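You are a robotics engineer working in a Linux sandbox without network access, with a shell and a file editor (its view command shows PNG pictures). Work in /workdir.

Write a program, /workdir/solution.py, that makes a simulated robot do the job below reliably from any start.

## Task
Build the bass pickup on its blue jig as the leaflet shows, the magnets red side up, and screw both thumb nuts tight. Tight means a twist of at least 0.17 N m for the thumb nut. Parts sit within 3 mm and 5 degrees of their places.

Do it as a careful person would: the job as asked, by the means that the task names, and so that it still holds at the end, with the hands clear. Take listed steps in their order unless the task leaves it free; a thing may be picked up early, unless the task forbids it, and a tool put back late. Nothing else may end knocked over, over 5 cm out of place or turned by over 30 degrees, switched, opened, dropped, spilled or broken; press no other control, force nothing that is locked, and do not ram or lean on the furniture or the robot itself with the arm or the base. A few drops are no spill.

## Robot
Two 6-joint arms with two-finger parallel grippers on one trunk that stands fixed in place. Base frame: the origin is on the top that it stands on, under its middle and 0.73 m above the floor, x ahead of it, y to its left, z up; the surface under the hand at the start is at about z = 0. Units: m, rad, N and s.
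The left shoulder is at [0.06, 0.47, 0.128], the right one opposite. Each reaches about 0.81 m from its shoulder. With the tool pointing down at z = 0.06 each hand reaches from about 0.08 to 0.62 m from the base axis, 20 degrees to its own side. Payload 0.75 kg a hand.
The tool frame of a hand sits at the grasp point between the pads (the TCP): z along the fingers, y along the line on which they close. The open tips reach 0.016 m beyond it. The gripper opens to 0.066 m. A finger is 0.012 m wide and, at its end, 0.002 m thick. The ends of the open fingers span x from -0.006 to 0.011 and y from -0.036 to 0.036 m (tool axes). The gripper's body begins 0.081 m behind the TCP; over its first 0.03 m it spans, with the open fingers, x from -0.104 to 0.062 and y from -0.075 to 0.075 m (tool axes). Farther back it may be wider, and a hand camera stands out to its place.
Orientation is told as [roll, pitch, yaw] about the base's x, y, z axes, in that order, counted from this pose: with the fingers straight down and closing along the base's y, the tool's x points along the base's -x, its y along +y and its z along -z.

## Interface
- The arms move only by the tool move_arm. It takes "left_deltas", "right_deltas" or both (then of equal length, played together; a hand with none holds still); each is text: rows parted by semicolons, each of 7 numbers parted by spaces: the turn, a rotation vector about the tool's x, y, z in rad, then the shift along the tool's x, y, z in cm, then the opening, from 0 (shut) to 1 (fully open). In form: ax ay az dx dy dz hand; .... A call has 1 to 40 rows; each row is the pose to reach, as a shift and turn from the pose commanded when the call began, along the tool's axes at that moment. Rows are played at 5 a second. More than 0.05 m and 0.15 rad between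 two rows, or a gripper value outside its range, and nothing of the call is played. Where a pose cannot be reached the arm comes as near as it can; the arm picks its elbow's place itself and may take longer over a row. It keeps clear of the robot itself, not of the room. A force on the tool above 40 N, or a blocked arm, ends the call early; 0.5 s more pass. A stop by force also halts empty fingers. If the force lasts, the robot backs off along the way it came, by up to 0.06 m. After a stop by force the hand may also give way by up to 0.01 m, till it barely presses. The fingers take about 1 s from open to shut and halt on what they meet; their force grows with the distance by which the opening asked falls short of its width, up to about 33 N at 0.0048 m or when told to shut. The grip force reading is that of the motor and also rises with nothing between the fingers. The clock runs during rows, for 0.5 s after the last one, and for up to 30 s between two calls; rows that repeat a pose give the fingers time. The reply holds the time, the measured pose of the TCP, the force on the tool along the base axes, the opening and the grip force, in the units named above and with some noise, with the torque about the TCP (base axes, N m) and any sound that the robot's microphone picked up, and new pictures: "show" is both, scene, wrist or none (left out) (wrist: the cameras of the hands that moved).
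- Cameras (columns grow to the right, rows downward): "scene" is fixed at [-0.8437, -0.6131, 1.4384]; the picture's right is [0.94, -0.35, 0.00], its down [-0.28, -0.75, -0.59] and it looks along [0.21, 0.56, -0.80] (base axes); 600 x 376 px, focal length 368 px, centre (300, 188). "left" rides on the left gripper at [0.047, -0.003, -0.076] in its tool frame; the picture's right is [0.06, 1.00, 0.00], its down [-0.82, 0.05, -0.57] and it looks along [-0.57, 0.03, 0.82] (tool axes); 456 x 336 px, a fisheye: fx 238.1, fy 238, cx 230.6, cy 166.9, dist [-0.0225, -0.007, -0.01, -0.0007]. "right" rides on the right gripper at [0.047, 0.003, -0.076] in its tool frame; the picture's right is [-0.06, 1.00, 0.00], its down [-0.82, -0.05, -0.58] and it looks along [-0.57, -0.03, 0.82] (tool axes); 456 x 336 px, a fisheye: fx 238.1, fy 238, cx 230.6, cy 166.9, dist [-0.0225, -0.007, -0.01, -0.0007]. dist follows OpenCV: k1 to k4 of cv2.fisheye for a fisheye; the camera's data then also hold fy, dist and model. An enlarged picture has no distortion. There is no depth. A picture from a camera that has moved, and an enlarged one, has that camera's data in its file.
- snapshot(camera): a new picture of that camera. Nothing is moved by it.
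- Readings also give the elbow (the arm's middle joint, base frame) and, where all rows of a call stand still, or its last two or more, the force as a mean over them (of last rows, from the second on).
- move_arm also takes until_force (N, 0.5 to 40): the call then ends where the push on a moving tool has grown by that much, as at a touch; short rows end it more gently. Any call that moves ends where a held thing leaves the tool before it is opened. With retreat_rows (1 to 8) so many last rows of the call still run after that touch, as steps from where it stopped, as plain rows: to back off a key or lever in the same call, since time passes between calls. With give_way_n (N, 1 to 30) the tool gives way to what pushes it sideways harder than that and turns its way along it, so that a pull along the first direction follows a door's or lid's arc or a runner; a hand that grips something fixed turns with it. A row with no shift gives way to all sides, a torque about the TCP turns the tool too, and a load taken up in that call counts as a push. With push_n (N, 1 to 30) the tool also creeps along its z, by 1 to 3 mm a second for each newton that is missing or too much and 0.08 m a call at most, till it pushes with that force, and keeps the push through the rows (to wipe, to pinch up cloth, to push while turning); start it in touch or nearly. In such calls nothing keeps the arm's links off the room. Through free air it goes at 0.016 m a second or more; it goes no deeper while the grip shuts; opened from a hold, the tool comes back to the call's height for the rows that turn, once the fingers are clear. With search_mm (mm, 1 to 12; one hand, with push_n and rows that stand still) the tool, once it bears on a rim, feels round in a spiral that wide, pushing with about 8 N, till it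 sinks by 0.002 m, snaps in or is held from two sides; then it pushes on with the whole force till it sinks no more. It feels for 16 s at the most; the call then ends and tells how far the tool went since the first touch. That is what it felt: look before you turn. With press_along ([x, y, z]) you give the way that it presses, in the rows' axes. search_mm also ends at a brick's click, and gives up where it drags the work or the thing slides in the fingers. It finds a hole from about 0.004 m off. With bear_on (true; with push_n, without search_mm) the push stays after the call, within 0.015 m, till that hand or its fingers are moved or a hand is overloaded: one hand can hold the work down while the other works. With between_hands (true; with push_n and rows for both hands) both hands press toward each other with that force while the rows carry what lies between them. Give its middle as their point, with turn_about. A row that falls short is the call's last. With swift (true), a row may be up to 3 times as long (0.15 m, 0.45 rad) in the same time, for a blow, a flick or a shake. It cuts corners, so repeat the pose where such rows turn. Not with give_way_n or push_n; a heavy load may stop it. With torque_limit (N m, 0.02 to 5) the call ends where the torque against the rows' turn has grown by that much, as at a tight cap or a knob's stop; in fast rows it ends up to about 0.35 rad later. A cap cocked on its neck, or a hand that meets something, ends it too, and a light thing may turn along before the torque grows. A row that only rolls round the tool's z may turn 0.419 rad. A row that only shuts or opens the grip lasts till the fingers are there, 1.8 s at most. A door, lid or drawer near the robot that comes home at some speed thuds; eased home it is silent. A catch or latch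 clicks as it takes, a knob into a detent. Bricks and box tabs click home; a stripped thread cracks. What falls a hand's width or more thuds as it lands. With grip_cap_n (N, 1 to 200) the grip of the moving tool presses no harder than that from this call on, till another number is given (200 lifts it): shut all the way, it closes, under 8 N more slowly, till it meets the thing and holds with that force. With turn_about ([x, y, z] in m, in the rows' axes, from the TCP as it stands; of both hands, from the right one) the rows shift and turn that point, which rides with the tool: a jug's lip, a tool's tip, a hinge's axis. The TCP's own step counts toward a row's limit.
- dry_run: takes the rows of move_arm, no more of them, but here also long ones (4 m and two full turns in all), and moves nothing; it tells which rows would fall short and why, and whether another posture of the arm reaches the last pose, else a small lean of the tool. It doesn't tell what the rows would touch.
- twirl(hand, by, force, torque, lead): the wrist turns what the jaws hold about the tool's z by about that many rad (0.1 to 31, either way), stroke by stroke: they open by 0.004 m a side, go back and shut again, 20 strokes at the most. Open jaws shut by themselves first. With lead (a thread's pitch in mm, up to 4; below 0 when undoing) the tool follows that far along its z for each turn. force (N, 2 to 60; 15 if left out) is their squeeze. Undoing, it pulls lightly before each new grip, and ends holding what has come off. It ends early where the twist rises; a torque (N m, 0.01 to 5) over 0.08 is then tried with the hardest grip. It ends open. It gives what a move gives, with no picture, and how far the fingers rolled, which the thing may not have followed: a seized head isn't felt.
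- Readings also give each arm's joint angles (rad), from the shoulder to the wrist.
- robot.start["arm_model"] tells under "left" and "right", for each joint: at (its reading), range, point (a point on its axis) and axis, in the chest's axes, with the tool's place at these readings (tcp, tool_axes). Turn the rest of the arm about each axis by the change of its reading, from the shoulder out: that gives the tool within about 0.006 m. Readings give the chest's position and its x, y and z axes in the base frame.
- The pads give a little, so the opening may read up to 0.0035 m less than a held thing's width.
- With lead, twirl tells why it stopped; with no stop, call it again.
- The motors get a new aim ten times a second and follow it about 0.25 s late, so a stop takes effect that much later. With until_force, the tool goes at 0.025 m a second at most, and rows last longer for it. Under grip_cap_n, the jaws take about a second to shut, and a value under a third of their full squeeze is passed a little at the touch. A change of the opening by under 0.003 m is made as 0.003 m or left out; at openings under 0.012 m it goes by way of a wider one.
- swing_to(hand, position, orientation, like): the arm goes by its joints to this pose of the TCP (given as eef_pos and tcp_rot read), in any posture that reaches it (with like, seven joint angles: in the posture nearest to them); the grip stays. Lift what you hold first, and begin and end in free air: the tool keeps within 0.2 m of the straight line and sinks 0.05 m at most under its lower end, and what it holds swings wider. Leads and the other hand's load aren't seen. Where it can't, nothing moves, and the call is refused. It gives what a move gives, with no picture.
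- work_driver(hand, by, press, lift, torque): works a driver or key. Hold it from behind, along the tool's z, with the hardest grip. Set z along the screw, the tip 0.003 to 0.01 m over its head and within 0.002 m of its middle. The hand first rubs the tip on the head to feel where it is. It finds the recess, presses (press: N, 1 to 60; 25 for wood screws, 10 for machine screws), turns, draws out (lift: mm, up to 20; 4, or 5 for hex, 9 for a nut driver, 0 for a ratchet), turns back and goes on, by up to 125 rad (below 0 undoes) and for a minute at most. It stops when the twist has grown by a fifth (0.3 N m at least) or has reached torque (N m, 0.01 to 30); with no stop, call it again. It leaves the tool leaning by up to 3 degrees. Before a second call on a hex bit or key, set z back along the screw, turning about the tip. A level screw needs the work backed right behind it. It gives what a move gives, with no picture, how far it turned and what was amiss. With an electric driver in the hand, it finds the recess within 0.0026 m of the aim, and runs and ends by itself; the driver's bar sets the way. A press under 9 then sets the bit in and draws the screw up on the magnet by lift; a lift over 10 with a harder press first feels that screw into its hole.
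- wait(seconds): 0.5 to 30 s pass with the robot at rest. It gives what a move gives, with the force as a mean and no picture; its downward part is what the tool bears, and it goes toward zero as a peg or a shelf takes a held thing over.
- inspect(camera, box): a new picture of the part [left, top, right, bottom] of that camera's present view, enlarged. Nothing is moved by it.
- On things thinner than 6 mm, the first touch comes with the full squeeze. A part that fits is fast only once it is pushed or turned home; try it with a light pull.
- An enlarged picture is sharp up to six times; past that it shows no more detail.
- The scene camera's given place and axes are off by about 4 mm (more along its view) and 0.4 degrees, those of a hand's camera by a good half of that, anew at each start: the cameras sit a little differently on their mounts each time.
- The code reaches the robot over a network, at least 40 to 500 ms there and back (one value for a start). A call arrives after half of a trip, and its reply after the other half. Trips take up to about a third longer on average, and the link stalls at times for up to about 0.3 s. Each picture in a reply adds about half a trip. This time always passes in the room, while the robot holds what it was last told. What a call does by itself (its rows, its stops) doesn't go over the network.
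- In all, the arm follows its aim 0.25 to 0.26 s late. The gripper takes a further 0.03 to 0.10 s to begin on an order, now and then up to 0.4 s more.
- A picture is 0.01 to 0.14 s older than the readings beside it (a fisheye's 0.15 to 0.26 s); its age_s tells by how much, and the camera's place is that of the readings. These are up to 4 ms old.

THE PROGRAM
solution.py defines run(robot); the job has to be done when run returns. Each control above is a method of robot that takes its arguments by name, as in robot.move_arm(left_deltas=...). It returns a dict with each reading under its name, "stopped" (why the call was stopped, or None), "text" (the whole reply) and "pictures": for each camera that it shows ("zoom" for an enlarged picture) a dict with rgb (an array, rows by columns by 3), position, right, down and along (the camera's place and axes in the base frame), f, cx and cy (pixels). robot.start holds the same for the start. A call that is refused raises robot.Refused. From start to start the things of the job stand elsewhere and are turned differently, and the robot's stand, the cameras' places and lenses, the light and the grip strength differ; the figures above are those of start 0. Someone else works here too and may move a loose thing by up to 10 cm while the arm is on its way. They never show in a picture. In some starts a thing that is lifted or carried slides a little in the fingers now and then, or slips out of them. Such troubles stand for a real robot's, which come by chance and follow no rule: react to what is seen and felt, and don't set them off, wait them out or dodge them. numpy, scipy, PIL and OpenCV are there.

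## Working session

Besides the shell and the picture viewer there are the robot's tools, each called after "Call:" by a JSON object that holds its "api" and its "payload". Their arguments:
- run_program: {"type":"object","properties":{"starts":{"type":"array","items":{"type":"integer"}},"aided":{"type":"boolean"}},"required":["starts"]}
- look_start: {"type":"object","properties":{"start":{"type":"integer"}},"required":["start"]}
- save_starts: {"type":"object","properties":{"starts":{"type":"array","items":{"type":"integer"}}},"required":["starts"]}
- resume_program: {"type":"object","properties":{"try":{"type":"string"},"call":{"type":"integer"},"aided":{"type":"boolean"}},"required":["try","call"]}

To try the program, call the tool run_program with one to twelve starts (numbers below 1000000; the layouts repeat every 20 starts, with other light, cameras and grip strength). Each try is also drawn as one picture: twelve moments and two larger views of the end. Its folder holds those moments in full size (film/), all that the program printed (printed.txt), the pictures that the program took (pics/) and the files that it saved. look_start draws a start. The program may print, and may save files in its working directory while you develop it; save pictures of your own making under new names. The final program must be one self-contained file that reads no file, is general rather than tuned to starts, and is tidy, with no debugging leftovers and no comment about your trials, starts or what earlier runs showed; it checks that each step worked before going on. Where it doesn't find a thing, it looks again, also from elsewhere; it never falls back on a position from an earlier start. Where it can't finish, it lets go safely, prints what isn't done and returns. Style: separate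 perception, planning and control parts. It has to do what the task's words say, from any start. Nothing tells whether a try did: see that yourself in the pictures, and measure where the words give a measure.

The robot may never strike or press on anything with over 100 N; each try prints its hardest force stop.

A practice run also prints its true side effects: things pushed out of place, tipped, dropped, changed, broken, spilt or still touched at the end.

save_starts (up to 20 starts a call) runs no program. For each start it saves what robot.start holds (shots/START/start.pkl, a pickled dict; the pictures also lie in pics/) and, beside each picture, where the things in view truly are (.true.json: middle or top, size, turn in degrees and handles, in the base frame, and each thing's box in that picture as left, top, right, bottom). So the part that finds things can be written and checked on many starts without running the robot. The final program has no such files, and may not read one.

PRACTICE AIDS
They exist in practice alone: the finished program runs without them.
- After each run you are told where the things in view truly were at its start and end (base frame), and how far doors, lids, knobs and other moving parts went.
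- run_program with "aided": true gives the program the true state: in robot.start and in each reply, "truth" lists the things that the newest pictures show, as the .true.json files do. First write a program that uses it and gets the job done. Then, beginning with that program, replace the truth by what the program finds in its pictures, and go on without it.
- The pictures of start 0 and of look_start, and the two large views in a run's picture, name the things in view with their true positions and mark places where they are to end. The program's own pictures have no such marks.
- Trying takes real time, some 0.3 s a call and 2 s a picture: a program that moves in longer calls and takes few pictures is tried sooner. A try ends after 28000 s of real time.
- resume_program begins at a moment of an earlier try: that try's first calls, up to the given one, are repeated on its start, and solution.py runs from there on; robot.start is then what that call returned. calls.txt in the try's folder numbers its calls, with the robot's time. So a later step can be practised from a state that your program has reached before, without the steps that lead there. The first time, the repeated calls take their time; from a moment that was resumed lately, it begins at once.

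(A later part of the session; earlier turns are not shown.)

```bash
cd /workdir; ls; wc -l src/*.py dev/*.py; cat src/00_head.py src/10_parts.py
```

```text
build.py
dev
exp
mont.py
pics
runs
shots
solution.py
src
start0
tools_list.py
view
   98 src/00_head.py
  116 src/10_parts.py
  179 src/20_vision.py
   87 src/30_kin.py
  165 src/50_arm.py
   46 dev/e6.py
   29 dev/harness.py
   32 dev/off.py
  645 dev/sol.py
 1397 total
"""Builds the bass pickup on its jig with two soft arms and their hand cameras.

The file has five parts: geometry, part models, perception, planning and control,
followed by the job itself. Poses are 4 x 4 matrices in the base frame, lengths in m.
"""
import itertools
from dataclasses import dataclass, field
from functools import cached_property, lru_cache

import cv2
import numpy as np
from scipy.optimize import least_squares
from scipy.spatial import ConvexHull
from scipy.spatial.transform import Rotation

# ======================================================================================
# Geometry
# ======================================================================================

MM = 1e-3
DEG = np.pi / 180
UP = np.array([0.0, 0.0, 1.0])
TOOL_DOWN = np.diag([-1.0, 1.0, -1.0])


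def pose(rotation=None, position=(0, 0, 0)):
    m = np.eye(4)
    if rotation is not None:
        m[:3, :3] = rotation
    m[:3, 3] = position
    return m


def shift(x=0.0, y=0.0, z=0.0):
    return pose(None, (x, y, z))


def turn(rotvec):
    return pose(cv2.Rodrigues(np.array(rotvec, float))[0])


def rot_x(angle):
    return turn((angle, 0, 0))


def rot_y(angle):
    return turn((0, angle, 0))


def rot_z(angle):
    return turn((0, 0, angle))


def inverse(m):
    return pose(m[:3, :3].T, -m[:3, :3].T @ m[:3, 3])


def nudge(six):
    """The pose with this shift and rotation vector."""
    return pose(turn(six[3:6])[:3, :3], six[:3])


def rotvec_of(m):
    return Rotation.from_matrix(m[:3, :3]).as_rotvec()


def carry(m, points):
    return np.asarray(points) @ m[:3, :3].T + m[:3, 3]


def unit(v):
    return v / (np.linalg.norm(v, axis=-1, keepdims=True) + 1e-12)


def heading(m):
    return np.arctan2(m[1, 0], m[0, 0])


def tilt(m):
    return np.arccos(np.clip(m[2, 2], -1, 1))


def wrap(angle):
    return (angle + np.pi) % (2 * np.pi) - np.pi


def level(m):
    """The upright pose with the same place and heading."""
    return shift(*m[:3, 3]) @ rot_z(heading(m))


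def gap(a, b):
    return np.linalg.norm(a[:3, 3] - b[:3, 3])


def raised(m, height):
    return shift(z=height) @ m


# ======================================================================================
# Part models. A part's origin is the middle of its top face, x runs along its length.
# ======================================================================================

BOARD_TOP = 12 * MM
STUD_X = 60 * MM
POLE_X = np.array([-28.5, -9.5, 9.5, 28.5]) * MM
ROW_Y = 11.6 * MM
PEG_X = 39.5 * MM
SLOT_X = 19.5 * MM


def segment(a, b, contrast=0, spacing=2 * MM):
    """Edge samples: point, tangent, and whether the face on the left is the brighter one."""
    a, b = np.array(a, float), np.array(b, float)
    count = max(3, round(np.linalg.norm(b - a) / spacing))
    share = (np.arange(count)[:, None] + 0.75) / (count + 0.5)
    return np.c_[a + share * (b - a), np.tile(unit(b - a), (count, 1)), np.full(count, contrast)]


def loop(corners, contrast=0, spacing=2 * MM):
    return np.vstack([segment(a, b, contrast, spacing) for a, b in zip(corners, corners[1:] + corners[:1])])


def rectangle(half_x, half_y, z, x=0.0, contrast=0, hole=False, spacing=2 * MM):
    corners = [(x + sx * half_x, sy * half_y, z) for sx, sy in ((-1, -1), (1, -1), (1, 1), (-1, 1))]
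    return loop(corners[::-1] if hole else corners, contrast, spacing)


def uprights(half_x, half_y, top, bottom):
    return np.vstack([segment((sx * half_x, sy * half_y, top), (sx * half_x, sy * half_y, bottom))
                      for sx in (-1, 1) for sy in (-1, 1)])


def circle(x, y, z, radius, count=16, contrast=0, hole=False):
    a = (np.arange(count) + 0.5) * 2 * np.pi / count
    way = -1 if hole else 1
    return np.c_[x + radius * np.cos(a), y + radius * np.sin(a), np.full(count, z),
                 -way * np.sin(a), way * np.cos(a), np.zeros(count), np.full(count, contrast)]


def block(half_x, half_y, top, bottom, x=0.0):
    """Corners of a box."""
    return np.array(list(itertools.product((x - half_x, x + half_x), (-half_y, half_y), (top, bottom))))


def drum(radius, top, bottom, x=0.0):
    """Corners of a prism that stands for a cylinder."""
    return np.vstack([circle(x, 0, z, radius)[:, :3] for z in (top, bottom)])


def bounding_planes(corners):
    """Rows (normal, offset) with normal . p + offset <= 0 inside the corners' hull."""
    return np.unique(np.round(ConvexHull(corners).equations, 7), axis=0)


def moved_planes(m, planes):
    return planes @ inverse(m)


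def blocked(points, eye, planes, margin):
    """Which points the convex body, grown by the margin, hides from the eye."""
    at_point = points @ planes[:, :3].T + planes[:, 3] - margin
    at_eye = planes[:, :3] @ eye + planes[:, 3] - margin
    with np.errstate(divide="ignore", invalid="ignore"):
        crossing = at_point / (at_point - at_eye)
    enter = np.where((at_point > 0) & (at_eye <= 0), crossing, 0.0).max(axis=1)
    leave = np.where((at_point <= 0) & (at_eye > 0), crossing, 1.0).min(axis=1)
    return (enter < leave) & ~((at_point > 0) & (at_eye > 0)).any(axis=1)


class Shape:
    """A part as the cameras see it (edges, round flanks) and as fingers meet it (convex lumps)."""

    def __init__(self, name, edges, lumps, flanks=()):
        self.name = name
        self.edges = np.vstack(edges)
        self.flanks = flanks
        self.lumps = lumps
        self.solids = [bounding_planes(lump) for lump in lumps]
        self.corners = np.vstack(lumps)
        self.middle = (self.corners.min(axis=0) + self.corners.max(axis=0)) / 2
        self.height = -self.corners[:, 2].min()

    def outline(self, eye):
        """The edges that can be seen from the eye, which is given in the part's frame."""
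        edges = [self.edges]
        for x, radius, top, bottom in self.flanks:
            towards = eye[:2] - (x, 0)
            spread = np.arccos(min(1.0, radius / (np.linalg.norm(towards) + 1e-9)))
            if spread > 0.3:
                for side in (-1, 1):
                    a = np.arctan2(towards[1], towards[0]) + side * spread
                    px, py = x + radius * np.cos(a), radius * np.sin(a)
                    edges.append(segment((px, py, top), (px, py, bottom), spacing=1.2 * MM))
        edges = np.vstack(edges)
        hidden = np.zeros(len(edges), bool)
        for planes in self.solids:
            hidden |= blocked(edges[:, :3], eye, planes, -0.08 * MM)
        return edges[~hidden]


FRAME = Shape(
    "spacer frame",
    [rectangle(70 * MM, 25 * MM, 0, contrast=1, spacing=3 * MM)]
    + [circle(x, y, 0, 5.1 * MM, 16, 1, True) for x in POLE_X for y in (-ROW_Y, ROW_Y)]
    + [circle(x, y, 0, 2.2 * MM, 8, 1, True) for x in (-PEG_X, PEG_X) for y in (-ROW_Y, ROW_Y)]
    + [circle(x, 0, 0, 3.25 * MM, 12, 1, True) for x in (-STUD_X, STUD_X)]
    + [rectangle(17.35 * MM, 4.35 * MM, 0, x, 1, True) for x in (-SLOT_X, SLOT_X)],
    [block(70 * MM, 25 * MM, 0, -8 * MM)])


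def finger_solids(width):
    return []
```

```bash
cd /workdir; cat src/20_vision.py src/30_kin.py
```

```text
# ======================================================================================
# Perception
# ======================================================================================

def camera_pose(picture):
    axes = np.array([picture["right"], picture["down"], picture["along"]]).T
    return pose(Rotation.from_matrix(axes).as_matrix(), picture["position"])


class Lens:
    """Maps points in a camera's frame to pixels: a pinhole, or a fisheye if dist is given."""

    def __init__(self, picture):
        self.focal = picture["f"]
        self.centre = np.array([picture["cx"], picture["cy"]]) - 0.5
        self.dist = picture.get("dist")
        self.size = np.array(picture["rgb"].shape[1::-1])

    def pixels(self, points):
        if self.dist is None:
            return points[..., :2] / np.maximum(points[..., 2:], 1e-3) * self.focal + self.centre
        radius = np.hypot(points[..., 0], points[..., 1]) + 1e-12
        angle = np.arctan2(radius, points[..., 2])
        bent = angle * np.polyval(np.r_[self.dist[::-1], 1.0], angle ** 2)
        return points[..., :2] * (self.focal * bent / radius)[..., None] + self.centre

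    def holds(self, pixels, border=2):
        return ((pixels >= border) & (pixels <= self.size - 1 - border)).all(axis=-1)


class View:
    """A hand camera's picture, with the posture and finger opening it was taken at."""

    def __init__(self, picture, linkage, q, width):
        self.rgb = picture["rgb"]
        self.lens = Lens(picture)
        self.linkage, self.q, self.width = linkage, q, width
        tones = 16 * np.sqrt(self.rgb.astype(np.float32) + 6)
        self.tones = cv2.GaussianBlur(tones, (0, 0), 0.7)
        grain = np.median(np.linalg.norm(self.tones[:, 2:] - self.tones[:, :-2], axis=2))
        self.faint = max(1.2, 1.1 * grain)
        self.others = []
        self.locate()

    def locate(self):
        """Places the view by the present calibration."""
        self.tool = self.linkage.true_tool(self.q)
        self.camera = self.tool @ self.linkage.true_mount()
        self.from_base = inverse(self.camera)
        self.eye = self.camera[:3, 3]

    def pixels(self, points):
        return self.lens.pixels(carry(self.from_base, points))

    def sees(self, points, fingers=True):
        """Which points are in the picture and not behind a finger or another known thing."""
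        seen = self.lens.holds(self.pixels(points))
        bodies = [moved_planes(m, planes) for shape, m in self.others for planes in shape.solids]
        if fingers:
            bodies += [moved_planes(self.tool, planes) for planes in finger_solids(self.width)]
        for planes in bodies:
            seen &= ~blocked(points, self.eye, planes, 0.4 * MM)
        return seen

    def edges_of(self, shape, m, fingers=True):
        edges = shape.outline(carry(inverse(m), self.eye))
        return edges[self.sees(carry(m, edges[:, :3]), fingers)]

    def trace(self, edges, m):
        """Pixels of the edge samples, and the unit normals that point to their right."""
        at = self.pixels(carry(m, edges[:, :3]))
        along = unit(self.pixels(carry(m, edges[:, :3] + 1e-4 * edges[:, 3:6])) - at)
        return at, np.c_[-along[:, 1], along[:, 0]]

    def sample(self, pixels, image=None):
        grid = pixels.astype(np.float32)
        return cv2.remap(self.tones if image is None else image, grid[..., 0], grid[..., 1],
                         cv2.INTER_LINEAR, borderMode=cv2.BORDER_REPLICATE)

    def snap(self, edges, m, reach):
        """Looks across each edge sample for the picture's edge: pixel, normal, strength."""
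        at, normal = self.trace(edges, m)
        along = np.c_[normal[:, 1], -normal[:, 0]]
        offsets = np.arange(-np.ceil(reach) - 1, np.ceil(reach) + 1.1, 0.5)
        lines = at[:, None] + normal[:, None] * offsets[:, None]
        profile = sum(self.sample(lines + k * along[:, None]) for k in (-1, 0, 1)) / 3
        change = profile[:, 2:] - profile[:, :-2]
        strength = np.linalg.norm(change, axis=2) * (edges[:, 6:] * change.sum(axis=2) <= 0)
        before, here, after = strength[:, :-2], strength[:, 1:-1], strength[:, 2:]
        offsets = offsets[2:-2]
        peaks = here * ((here >= after) & (here > before))
        merit = peaks / (peaks + 4 * self.faint) * np.exp(-0.5 * (offsets / (0.7 * reach)) ** 2)
        best = (np.arange(len(edges)), np.argmax(merit, axis=1))
        bend = np.minimum(before[best] - 2 * here[best] + after[best], -1e-6)
        offset = offsets[best[1]] + np.clip(0.25 * (before[best] - after[best]) / bend, -0.25, 0.25)
        return at + normal * offset[:, None], normal, peaks[best]

    def scale_at(self, point):
        """Pixels per metre at this point."""
        return self.lens.focal / max(0.02, carry(self.from_base, point)[2])

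    @cached_property
    def grain_field(self):
        """Each pixel's edge direction as (cos 2a, sin 2a), weighted by how clear the edge is."""
        gx, gy = (cv2.Sobel(self.tones, cv2.CV_32F, *d, scale=1 / 8) for d in ((1, 0), (0, 1)))
        doubled = np.dstack([(gx * gx - gy * gy).sum(axis=2), 2 * (gx * gy).sum(axis=2)])
        energy = (gx * gx + gy * gy).sum(axis=2, keepdims=True)
        return doubled / (energy + (2 * self.faint) ** 2)


@dataclass
class Sighting:
    """A shape's fitted pose, and the share of its visible edges that the pictures bear out."""
    shape: Shape
    pose: np.ndarray
    score: float
    count: int


def fit(views, shape, start, spread, reach=2 * MM, prior=None, fingers=True):
    """Pulls a shape onto the pictures' edges. Spread: how far it may be from the prior, per axis."""
    prior = start if prior is None else prior
    spread = np.maximum(spread, 1e-7)
    m = start
    reaches = [reach * k for k in (1.0, 0.7, 0.45, 0.3, 0.2, 0.0)]
    for reach in reaches:
        found = []
        for view in views:
            edges = view.edges_of(shape, m, fingers)
            if len(edges):
                span = np.clip(reach * view.scale_at(m[:3, 3]), 2.0, 40.0)
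                found.append((view, edges, span, *view.snap(edges, m, span)))
        if not found:
            return Sighting(shape, m, 0.0, 0)

        def misses(trial):
            return np.concatenate([((view.pixels(carry(trial, edges[:, :3])) - at) * normal).sum(axis=1)
                                   for view, edges, _, at, normal, _ in found])

        clear = np.concatenate([strength / view.faint for view, *_, strength in found])
        trust = np.clip((clear - 1) / 3, 0, 1)
        softness = np.concatenate([np.full(len(edges), max(0.45, span / 5)) for _, edges, span, *_ in found])
        miss = misses(m)
        slopes = np.array([(misses(m @ nudge(1e-5 * e)) - miss) / 1e-5 for e in np.eye(6)]).T
        away = inverse(prior) @ m
        away = np.r_[away[:3, 3], rotvec_of(away)]
        step = np.zeros(6)
        for widen in (2.5, 1.5, 1.0, 1.0):
            weights = trust / (1 + ((miss + slopes @ step) / (widen * softness)) ** 2) ** 2 / (3 * softness) ** 2
            step = -np.linalg.solve(slopes.T @ (weights[:, None] * slopes) + np.diag(spread ** -2.0),
                                    slopes.T @ (weights * miss) + away / spread ** 2)
        m = m @ nudge(step)
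    hits = np.clip(clear - 1, 0, 1) * np.exp(-0.5 * (misses(m) / 0.9) ** 2)
    return Sighting(shape, m, float(hits.mean()), len(hits))


def slide(view, shape, poses, span, blur=1.0):
    """Of these poses, each shifted across the picture by up to span, the one that suits it best."""
    scale = view.scale_at(poses[0][:3, 3])
    stride = max(1, int(blur))
    ticks = np.arange(-int(span * scale / stride), int(span * scale / stride) + 1) * stride
    border = ticks[-1] + 1
    grain = cv2.GaussianBlur(view.grain_field, (0, 0), blur)
    grain = cv2.copyMakeBorder(grain, border, border, border, border, cv2.BORDER_CONSTANT)
    best, best_pose = -np.inf, poses[0]
    for m in poses:
        edges = view.edges_of(shape, m)
        at, normal = view.trace(edges, m)
        merit = np.zeros((len(ticks), len(ticks)), np.float32)
        for (x, y), (nx, ny) in zip(np.round(at).astype(int) + 1, normal):
            patch = grain[y:y + 2 * border - 1:stride, x:x + 2 * border - 1:stride]
            merit += patch @ np.float32([nx * nx - ny * ny, 2 * nx * ny])
        row, column = np.unravel_index(np.argmax(merit), merit.shape)
        if merit[row, column] / (len(edges) + 30) > best:
            best = merit[row, column] / (len(edges) + 30)
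            best_pose = shift(*view.camera[:3, :2] @ (ticks[column], ticks[row]) / scale) @ m
    return best_pose


class Linkage:
    """An arm's joints, and how its true pose differs from what the motors read."""

    JOINTS = [0, 1, 3, 4, 5, 6]
    # Joint offsets, camera shift, camera turn, and sag of shoulder, elbow and wrist.
    EXPECTED = np.r_[np.zeros(12), 0.031, 0.010, 0.03]
    SPREAD = np.r_[[0.025] * 5, 0.05, [0.002] * 3, [0.005] * 3, 0.006, 0.005, 0.04]

    def __init__(self, start, side):
        model = start["arm_model"][side]
        chest = pose(np.array(start["chest axes"]).T, start["chest position"])
        self.zero = np.array(model["at"])[self.JOINTS]
        self.limits = np.array(model["range"])[self.JOINTS]
        self.points = carry(chest, np.array(model["point"])[self.JOINTS])
        self.axes = unit(np.array(model["axis"])[self.JOINTS] @ chest[:3, :3].T)
        axes = Rotation.from_matrix(np.array(model["tool_axes"]).T).as_matrix()
        self.tool = chest @ pose(axes, model["tcp"])
        self.shoulder = self.points[1]
        self.mount = inverse(self.tool) @ camera_pose(start["pictures"][side])
        self.errors = self.EXPECTED.copy()

    def forward(self, q):
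        """The tool's pose and the Jacobian at these joint angles."""
        m, points, axes = np.eye(4), np.empty((6, 3)), np.empty((6, 3))
        for j in range(6):
            points[j], axes[j] = carry(m, self.points[j]), m[:3, :3] @ self.axes[j]
            step = turn(self.axes[j] * (q[j] - self.zero[j]))
            step[:3, 3] = self.points[j] - step[:3, :3] @ self.points[j]
            m = m @ step
        m = m @ self.tool
        return m, np.vstack([np.cross(axes, m[:3, 3] - points).T, axes.T])

    def solve(self, target, q):
        """The joint angles near q that give this pose, or None."""
        q = np.array(q, float)
        for _ in range(40):
            m, jacobian = self.forward(q)
            miss = np.r_[target[:3, 3] - m[:3, 3], rotvec_of(target @ inverse(m))]
            if np.abs(miss).max() < 2e-6:
                return q
            step = np.linalg.solve(jacobian.T @ jacobian + 1e-7 * np.eye(6), jacobian.T @ miss)
            q += step * min(1.0, 0.4 / np.abs(step).max())
        return None

    def bend(self, q, errors):
        """True joint angles less read ones."""
        m, jacobian = self.forward(q)
        lever = jacobian[2] + np.cross(jacobian[3:].T, -0.13 * m[:3, 2])[:, 2]
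        return errors[:6] - np.r_[0, errors[12:14], errors[14], errors[14], 0] * lever

    def true_tool(self, q, errors=None):
        errors = self.errors if errors is None else errors
        return self.forward(q + self.bend(q, errors))[0]

    def true_mount(self, errors=None):
        errors = self.errors if errors is None else errors
        return nudge(errors[6:12]) @ self.mount

    def true_camera(self, q, errors=None):
        return self.true_tool(q, errors) @ self.true_mount(errors)

    def joints_for(self, target, near=None):
        """The readings at which the tool truly has this pose, or None if out of range."""
        q = self.solve(target, self._guess(target) if near is None else near)
        if q is None:
            return None
        if near is None:
            q[5] = wrap(q[5])
        q = q - self.bend(q - self.errors[:6], self.errors)
        inside = (q > self.limits[:, 0] + 0.05) & (q < self.limits[:, 1] - 0.05)
        return q if inside.all() else None

    def _guess(self, target):
        """An elbow-up posture that faces the target, with the hand rolled to suit."""
        q = np.array([self.zero[0], 0.2, 1.5, 0.0, 1.4, 0.0])
        now = self.points[4] - self.shoulder
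        wanted = self.wrist(target) - self.shoulder
        q[0] += self.axes[0, 2] * wrap(np.arctan2(wanted[1], wanted[0]) - np.arctan2(now[1], now[0]))
        m, jacobian = self.forward(q)
        across = m[:3, :3].T @ target[:3, 1]
        q[5] = np.arctan2(-across[0], across[1]) * np.sign(jacobian[3:, 5] @ m[:3, 2])
        return q

    def wrist(self, tool):
        return carry(tool @ inverse(self.tool), self.points[4])
```

```bash
cd /workdir; cat src/50_arm.py dev/harness.py dev/e6.py dev/off.py build.py
```

```text
class Arm:
    """Moves one soft arm to true poses, working against the friction in its joints."""

    SLIDING = np.array([4.5, 6.5, 6.5, 2.0, 2.5, 3.5]) * 1e-3   # lag of a moving joint, rad
    CREEPING = np.array([4.5, 7.0, 7.0]) * 1e-3                 # pull that a stuck joint bears
    CREEP_TIME = 22.0                                           # s, for a stuck joint to follow
    ROW_TIME = 0.2
    FULL_WIDTH = 0.066

    def __init__(self, robot, side):
        self.robot, self.side = robot, side
        self.linkage = Linkage(robot.start, side)
        self.opening = 1.0
        self.read(robot.start)
        self.command = self.q.copy()

    # ---- readings ----

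    def read(self, reply):
        side = self.side
        rotation = Rotation.from_euler("xyz", reply[side + "_tcp_rot"]).as_matrix() @ TOOL_DOWN
        rough = np.array(reply[side + "_joint angles"])[Linkage.JOINTS]
        exact = self.linkage.solve(pose(rotation, reply[side + "_eef_pos"]), rough)
        self.q = rough if exact is None or np.abs(exact - rough).max() > 0.05 else exact
        self.width = reply[side + "_gripper_width"]
        self.force = np.array(reply[side + "_ft_force"])
        self.reply = reply

    @property
    def tool(self):
        return self.linkage.true_tool(self.q)

    def photograph(self, box=None):
        """A picture from the hand camera, enlarged to the box if one is given."""
        if box is None:
            picture = self.robot.snapshot(camera=self.side)["pictures"][self.side]
        else:
            picture = self.robot.inspect(camera=self.side, box=box)["pictures"]["zoom"]
        q = self.linkage.solve(camera_pose(picture) @ inverse(self.linkage.mount), self.q)
        return View(picture, self.linkage, self.q if q is None else q, self.width)

    # ---- rows ----

    def _rows(self, path, openings):
        start = inverse(self.linkage.forward(self.command)[0])
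        rows = []
        for q, opening in zip(path, openings):
            step = start @ self.linkage.forward(q)[0]
            rows.append(" ".join("%.5f" % v for v in (*rotvec_of(step), *step[:3, 3] * 100, opening)))
        return "; ".join(rows)

    def play(self, path, width=None, **options):
        """Sends joint postures as rows; tells whether they were played to the end."""
        if width is not None:
            self.opening = float(np.clip(width / self.FULL_WIDTH, 0, 1))
        while len(path):
            turned = np.abs(np.array(path[:40]) - self.command)[:, [0, 3, 4, 5]].sum(axis=1)
            count = max(1, int(np.argmax(np.r_[turned > 2.8, True])))
            part, path = path[:count], path[count:]
            rows = self._rows(part, [self.opening] * count)
            self.read(self.robot.move_arm(**{self.side + "_deltas": rows}, **options))
            self.command = np.array(part[-1])
            if self.reply["stopped"] or np.abs(self.q - self.command).max() > 0.06:
                self.command = self.q.copy()
                return False
        return True

    def _spaced(self, postures, step):
        """Postures along the given ones, at most a step apart, easing in and out."""
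        dense = np.vstack([np.linspace(a, b, 12, endpoint=False) for a, b in zip(postures, postures[1:])]
                          + [postures[-1]])
        tools = [self.linkage.forward(q)[0] for q in dense]
        effort = np.cumsum([0] + [max(gap(a, b) / step, np.linalg.norm(rotvec_of(inverse(a) @ b)) / 0.125, 1e-9)
                                  for a, b in zip(tools, tools[1:])])
        count = int(np.ceil(effort[-1])) + 1
        pace = np.minimum(1.0, 0.5 * np.minimum(np.arange(count) + 1, count - np.arange(count)))
        marks = np.cumsum(pace) / pace.sum() * effort[-1]
        return [np.array([np.interp(mark, effort, dense[:, j]) for j in range(6)]) for mark in marks]

    def _line(self, target):
        """Postures that take the tool straight to the target, or None."""
        start, q = self.tool, self.q
        swing = rotvec_of(inverse(start) @ target)
        postures = []
        for share in np.linspace(0, 1, 2 + int(gap(start, target) / 0.02))[1:]:
            place = start[:3, 3] + share * (target[:3, 3] - start[:3, 3])
            q = self.linkage.joints_for(pose((start @ turn(share * swing))[:3, :3], place), q)
            if q is None:
                return None
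            postures.append(q)
        return postures

    # ---- moves ----

    def follow(self, postures, step=0.035, width=None, **options):
        """Goes through the postures, leading each joint by its friction."""
        path = self._spaced([self.q] + list(postures), step)
        way = np.zeros(6)
        led = []
        for before, q in zip([self.q] + path, path):
            way = np.where(np.abs(q - before) > 5e-4, np.sign(q - before), way)
            led.append(q + way * self.SLIDING)
        far = np.abs(path[-1] - path[max(0, len(path) - 4)] if len(path) > 3 else path[-1] - self.q) > 0.008
        done = self.play(led + [led[-1], path[-1]], width, **options)
        if done:
            self._learn_offset(far)
        return done

    def _learn_offset(self, trusted):
        """The hidden command is known only by where the arm comes to rest."""
        miss = self.q - self.command
        plain = np.clip(miss, -2 * self.SLIDING, 2 * self.SLIDING)
        self.command = self.command + (miss - plain) + 0.4 * plain * trusted

    def straight(self, target, step=0.02, width=None, **options):
        postures = self._line(target)
        return postures is not None and self.follow(postures, step, width, **options)

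    def settle(self, target, tolerance=0.5 * MM, height_tolerance=None, yaw_tolerance=0.006, rounds=10):
        """Brings the tool onto a nearby pose: by slips while far off, then by creep."""
        goal = self.linkage.joints_for(target, self.q)
        if goal is None:
            return False
        place = self.linkage.forward(goal)[0][:3, 3]
        height_tolerance = height_tolerance or tolerance
        extra = np.zeros(6)
        for _ in range(rounds):
            m, jacobian = self.linkage.forward(self.q)
            miss = place - m[:3, 3]
            twist = rotvec_of(self.linkage.forward(goal)[0] @ inverse(m))
            roll = twist[2] / jacobian[5, 5] if abs(jacobian[5, 5]) > 0.7 else goal[5] - self.q[5]
            wrist = np.r_[goal[3:5] - self.q[3:5], roll]
            wrist *= np.abs(wrist) > (0.010, 0.010, yaw_tolerance)
            if np.hypot(*miss[:2]) < tolerance and abs(miss[2]) < height_tolerance and not wrist.any():
                return True
            miss[2] *= abs(miss[2]) > 0.5 * height_tolerance
            lever = jacobian[:3, :3]
            main = np.linalg.solve(lever.T @ lever + 4e-4 * np.eye(3), lever.T @ (miss - jacobian[:3, 3:] @ wrist))
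            extra = self._inch(np.r_[main, wrist], extra)
        return False

    def _inch(self, need, extra):
        """One try at moving each joint by a little; returns the extra lead that stuck joints need."""
        before, way = self.q.copy(), np.sign(need)
        slipping = np.abs(need) > np.r_[[2.2e-3] * 3, 0, 0, 0]
        extra = extra * (extra * way > 0)
        pull = np.where(slipping, need + way * self.SLIDING + extra, 0.0)
        creep = np.where(slipping, 0.0, need)[:3] * self.CREEP_TIME
        seconds = 0.8 if slipping.any() else np.clip((np.abs(creep) / self.CREEPING).max(), 0.8, 4.0)
        pull[:3] += np.clip(creep / seconds, -self.CREEPING, self.CREEPING)
        expected = np.where(slipping, need, pull * seconds / self.CREEP_TIME)
        self.play([before + pull] * int(round(seconds / self.ROW_TIME)) + [before + expected])
        surplus = self.q - before - expected
        stuck = slipping & (surplus * way < -0.5 * np.abs(need))
        if seconds > 1.5:
            self.command[:3] += np.clip(0.4 * surplus[:3] * self.CREEP_TIME / seconds, -1.5e-3, 1.5e-3)
        self.command += np.where(slipping, 0.4 * np.clip(surplus, -4e-3, 4e-3), 0.0)
        return np.where(stuck, extra + way * 1e-3, 0.0)

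    def grip(self, width, force=None):
        """Opens or shuts the fingers with the arm at rest."""
        options = {} if force is None else {"grip_cap_n": force}
        self.play([self.command] * 2, width, **options)

# ---------------- dev harness (not part of the final program) ----------------
import pickle as _pk, time as _time, traceback as _tb, io as _io, sys as _sys
class Rec:
    """Records every call and reply."""
    def __init__(s, robot):
        s._r = robot; s.start = robot.start; s.Refused = robot.Refused; s.log = [('start', {}, robot.start)]; s.truth = robot.start.get('truth'); s.n = 0; s.t = 0
    def __getattr__(s, name):
        f = getattr(s._r, name)
        def call(**kw):
            r = f(**kw); s.n += 1; s.t = r.get('time', s.t)
            s.log.append((name, kw, r))
            if r.get('truth'): s.truth = r['truth']
            return r
        return call
    def mark(s, tag, **kw): s.log.append(('mark', dict(tag=tag, **kw), {}))
_OUT = None; REC = None
def say(*a):
    with np.printoptions(precision=2, suppress=True, linewidth=200):
        print('[%d %.0fs]' % (REC.n, REC.t), *a, file=_OUT); _OUT.flush()
def harness(robot, body):
    global _OUT, REC
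    _OUT = open('dev.txt', 'w'); REC = Rec(robot); t = _time.time()
    try: body(REC)
    except Exception: say(_tb.format_exc()); print(_tb.format_exc()[-600:])
    say('real %.0f s' % (_time.time() - t))
    _pk.dump(REC.log, open('log.pkl', 'wb'))
def truth_of(name, things=None):
    return [t for t in (things or REC.truth) if t['name'] == name]
def top_pose(t): return shift(t['centre'][0], t['centre'][1], t['foot_top_z'][1]) @ rot_z(t['yaw'] * DEG)
def stance(arm, target, distance, yaw, pitch, row=130):
    rotation = rot_z(yaw) @ rot_y(pitch) @ pose(TOOL_DOWN)
    a = (row - 167) / 238
    return shift(*(np.array(target) - carry(rotation @ arm.linkage.true_mount(), distance * np.array([0, np.sin(a), np.cos(a)])))) @ rotation
def box_for(arm, lens, pts, margin=12):
    px = lens.pixels(carry(inverse(arm.linkage.true_camera(arm.q)), pts))
    return [int(v) for v in np.r_[np.maximum(px.min(0) - margin, 0), np.minimum(px.max(0) + margin, lens.size)]]
def body(robot):
    L, R = Arm(robot, 'left'), Arm(robot, 'right')
    lens = Lens(robot.start['pictures']['left'])
    F = top_pose(truth_of('spacer frame')[0]); fy = F[1, 3]
    JG = shift(0.32, fy - 0.205, 0.04) @ rot_z(-np.pi / 2); H = shift(0.36, fy - 0.41, 0.021) @ rot_z(-np.pi / 2)
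    def go(arm, tool):
        q = arm.linkage.joints_for(tool)
        if q is None: say('unreachable', tool[:3, 3]); return False
        ok = arm.follow([q]); say(arm.side, 'arrived', ok, (arm.q - q) * 1e3); return ok
    def views(arm, tag, M, half, lst):
        for d, yaw, pitch in lst:
            if go(arm, stance(arm, M[:3, 3], d, yaw, pitch)):
                robot.mark(tag, side=arm.side); arm.photograph(box_for(arm, lens, carry(M, block(*half, 0, 0))))
    def fingers(arm):
        for w in (0.04, 0.02, 0.008):
            arm.grip(w); arm.play([arm.command] * 2); robot.mark('finger', side=arm.side); arm.photograph([160, 100, 300, 240])
        arm.grip(0.066); arm.play([arm.command] * 3)
    def survey(arm, s):
        jy = JG[1, 3]
        for x, y, yaw in [(0.22, 0.29, 0), (0.22, 0.09, 0), (0.37, 0.09, 0), (0.37, 0.29, 0), (0.42, 0.29, -s * 3.14), (0.42, 0.11, -s * 3.14), (0.27, 0.09, -s * 3.14), (0.27, 0.29, -s * 3.14)]:
            if go(arm, shift(x, jy * 0.5 + s * y, 0.22) @ rot_z(yaw) @ pose(TOOL_DOWN)):
                robot.mark('survey', side=arm.side); arm.photograph([130, 0, 330, 170])
    go(R, shift(0.3, -0.35, 0.22) @ pose(TOOL_DOWN))
    views(L, 'frame', F, (.07, .025), [(0.2, 1.3, 0.0), (0.19, 0, 0.3), (0.25, -0.6, -0.3), (0.16, -1.57, 0.0), (0.26, -1.57, 0.35), (0.19, -2.9, 0.0)])
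    views(L, 'jig', JG, (.085, .045), [(0.2, -2.6, 0.0), (0.19, -1.57, -0.1), (0.2, -0.3, -0.1)])
    fingers(L)
    rng = np.random.default_rng(0)
    for k in range(5):
        tg = shift(0.32 + rng.uniform(-.02, .02), JG[1, 3] + rng.uniform(-.03, .06), 0.10) @ rot_z(-1.57) @ pose(TOOL_DOWN)
        L.straight(raised(tg, 0.02)); L.straight(tg); t0, n0 = robot.t, robot.n; e0 = (L.tool - tg)[:3, 3] * 1e3
        ok = L.settle(tg, 0.2 * MM, 0.5 * MM, 0.004); say('settle', ok, e0, (L.tool - tg)[:3, 3] * 1e3, rotvec_of(L.tool @ inverse(tg)) * 1e3, robot.n - n0, round(robot.t - t0, 1))
        q = L.q.copy(); p0 = L.tool; q[1] += 0.010 + 0.0065; L.play([q] * 3); say('  j2 drop', (L.tool - p0)[:3, 3] * 1e3)
    go(L, shift(0.3, 0.15, 0.22) @ pose(TOOL_DOWN))
    survey(L, 1)
    views(R, 'holder', H, (.09, .045), [(0.22, -1.3, 0.0), (0.22, 0, 0.3), (0.27, 0.6, -0.3), (0.2, 1.57, 0.0), (0.27, 1.57, 0.3), (0.22, 2.9, 0.0)])
    views(R, 'jig', JG, (.085, .045), [(0.2, 1.57, -0.25), (0.22, 0.6, -0.3)])
    go(R, shift(0.25, -0.25, 0.15) @ pose(TOOL_DOWN)); fingers(R)
    survey(R, -1)
def run(robot): harness(robot, body)
import sys,pickle,glob; sys.path.insert(0,'/workdir/dev')
from sol import *
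np.set_printoptions(linewidth=200,suppress=True,precision=2)
def truth_of(things,name): return [t for t in things if t['name']==name]
def top_pose(t): return shift(t['centre'][0], t['centre'][1], t['foot_top_z'][1]) @ rot_z(t['yaw'] * DEG)
def load(run):
    """views with tags from a recorded run"""
    log=pickle.load(open(f'/workdir/runs/{run}/log.pkl','rb'));st=log[0][2]
    class R: start=st
    arms={s:Arm(R,s) for s in('left','right')};V=[];tag=None;n=0;mk={}
    for name,kw,r in log[1:]:
        if name=='mark': tag=kw['tag'];mk=kw;continue
        n+=1
        if 'left_eef_pos' in r:
            for a in arms.values(): a.read(r)
        if name in('inspect','snapshot') and kw['camera']!='scene':
            a=arms[kw['camera']];pic=list(r['pictures'].values())[0]
            q=a.linkage.solve(camera_pose(pic)@inverse(a.linkage.mount),a.q)
            v=View(pic,a.linkage,a.q if q is None else q,a.width);v.tag=tag;v.side=a.side;v.truth=r.get('truth');v.n=n;v.mark=mk;V.append(v)
    return st,arms,V
def overlay(v,items,k=1.0,fingers=True,label=''):
    im=np.ascontiguousarray(cv2.resize(v.rgb,None,fx=k,fy=k,interpolation=cv2.INTER_CUBIC))
    for c,(sh,m) in zip(itertools.cycle([(0,255,0),(255,0,255),(0,255,255),(255,255,0)]),items):
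        e=v.edges_of(sh,m,fingers)
        for p in (v.pixels(carry(m,e[:,:3]))+0.5)*k:
            x,y=int(p[0]),int(p[1]); im[y:y+1+(k>1.4),x:x+1+(k>1.4)]=c
    im=np.ascontiguousarray(im[::-1,::-1]); cv2.putText(im,str(label),(3,12),0,0.42,(0,255,0),1); return im
def sheet(ims,cols,out='/workdir/view/a.png',k=1):
    h=max(i.shape[0] for i in ims);w=max(i.shape[1] for i in ims);rows=-(-len(ims)//cols);M=np.zeros((rows*h,min(cols,len(ims))*w,3),np.uint8)
    for n,i in enumerate(ims): M[n//cols*h:n//cols*h+i.shape[0],n%cols*w:n%cols*w+i.shape[1]]=i
    if k!=1: M=cv2.resize(M,None,fx=k,fy=k,interpolation=cv2.INTER_AREA)
    cv2.imwrite(out,M[...,::-1])
import sys,glob
parts=[open(f).read() for f in sorted(glob.glob('/workdir/src/*.py'))]
extra=[open(f).read() for f in sys.argv[1:]]
open('/workdir/solution.py','w').write(''.join(parts)+''.join('\n\n'+e for e in extra))
open('/workdir/dev/sol.py','w').write(''.join(parts))
```

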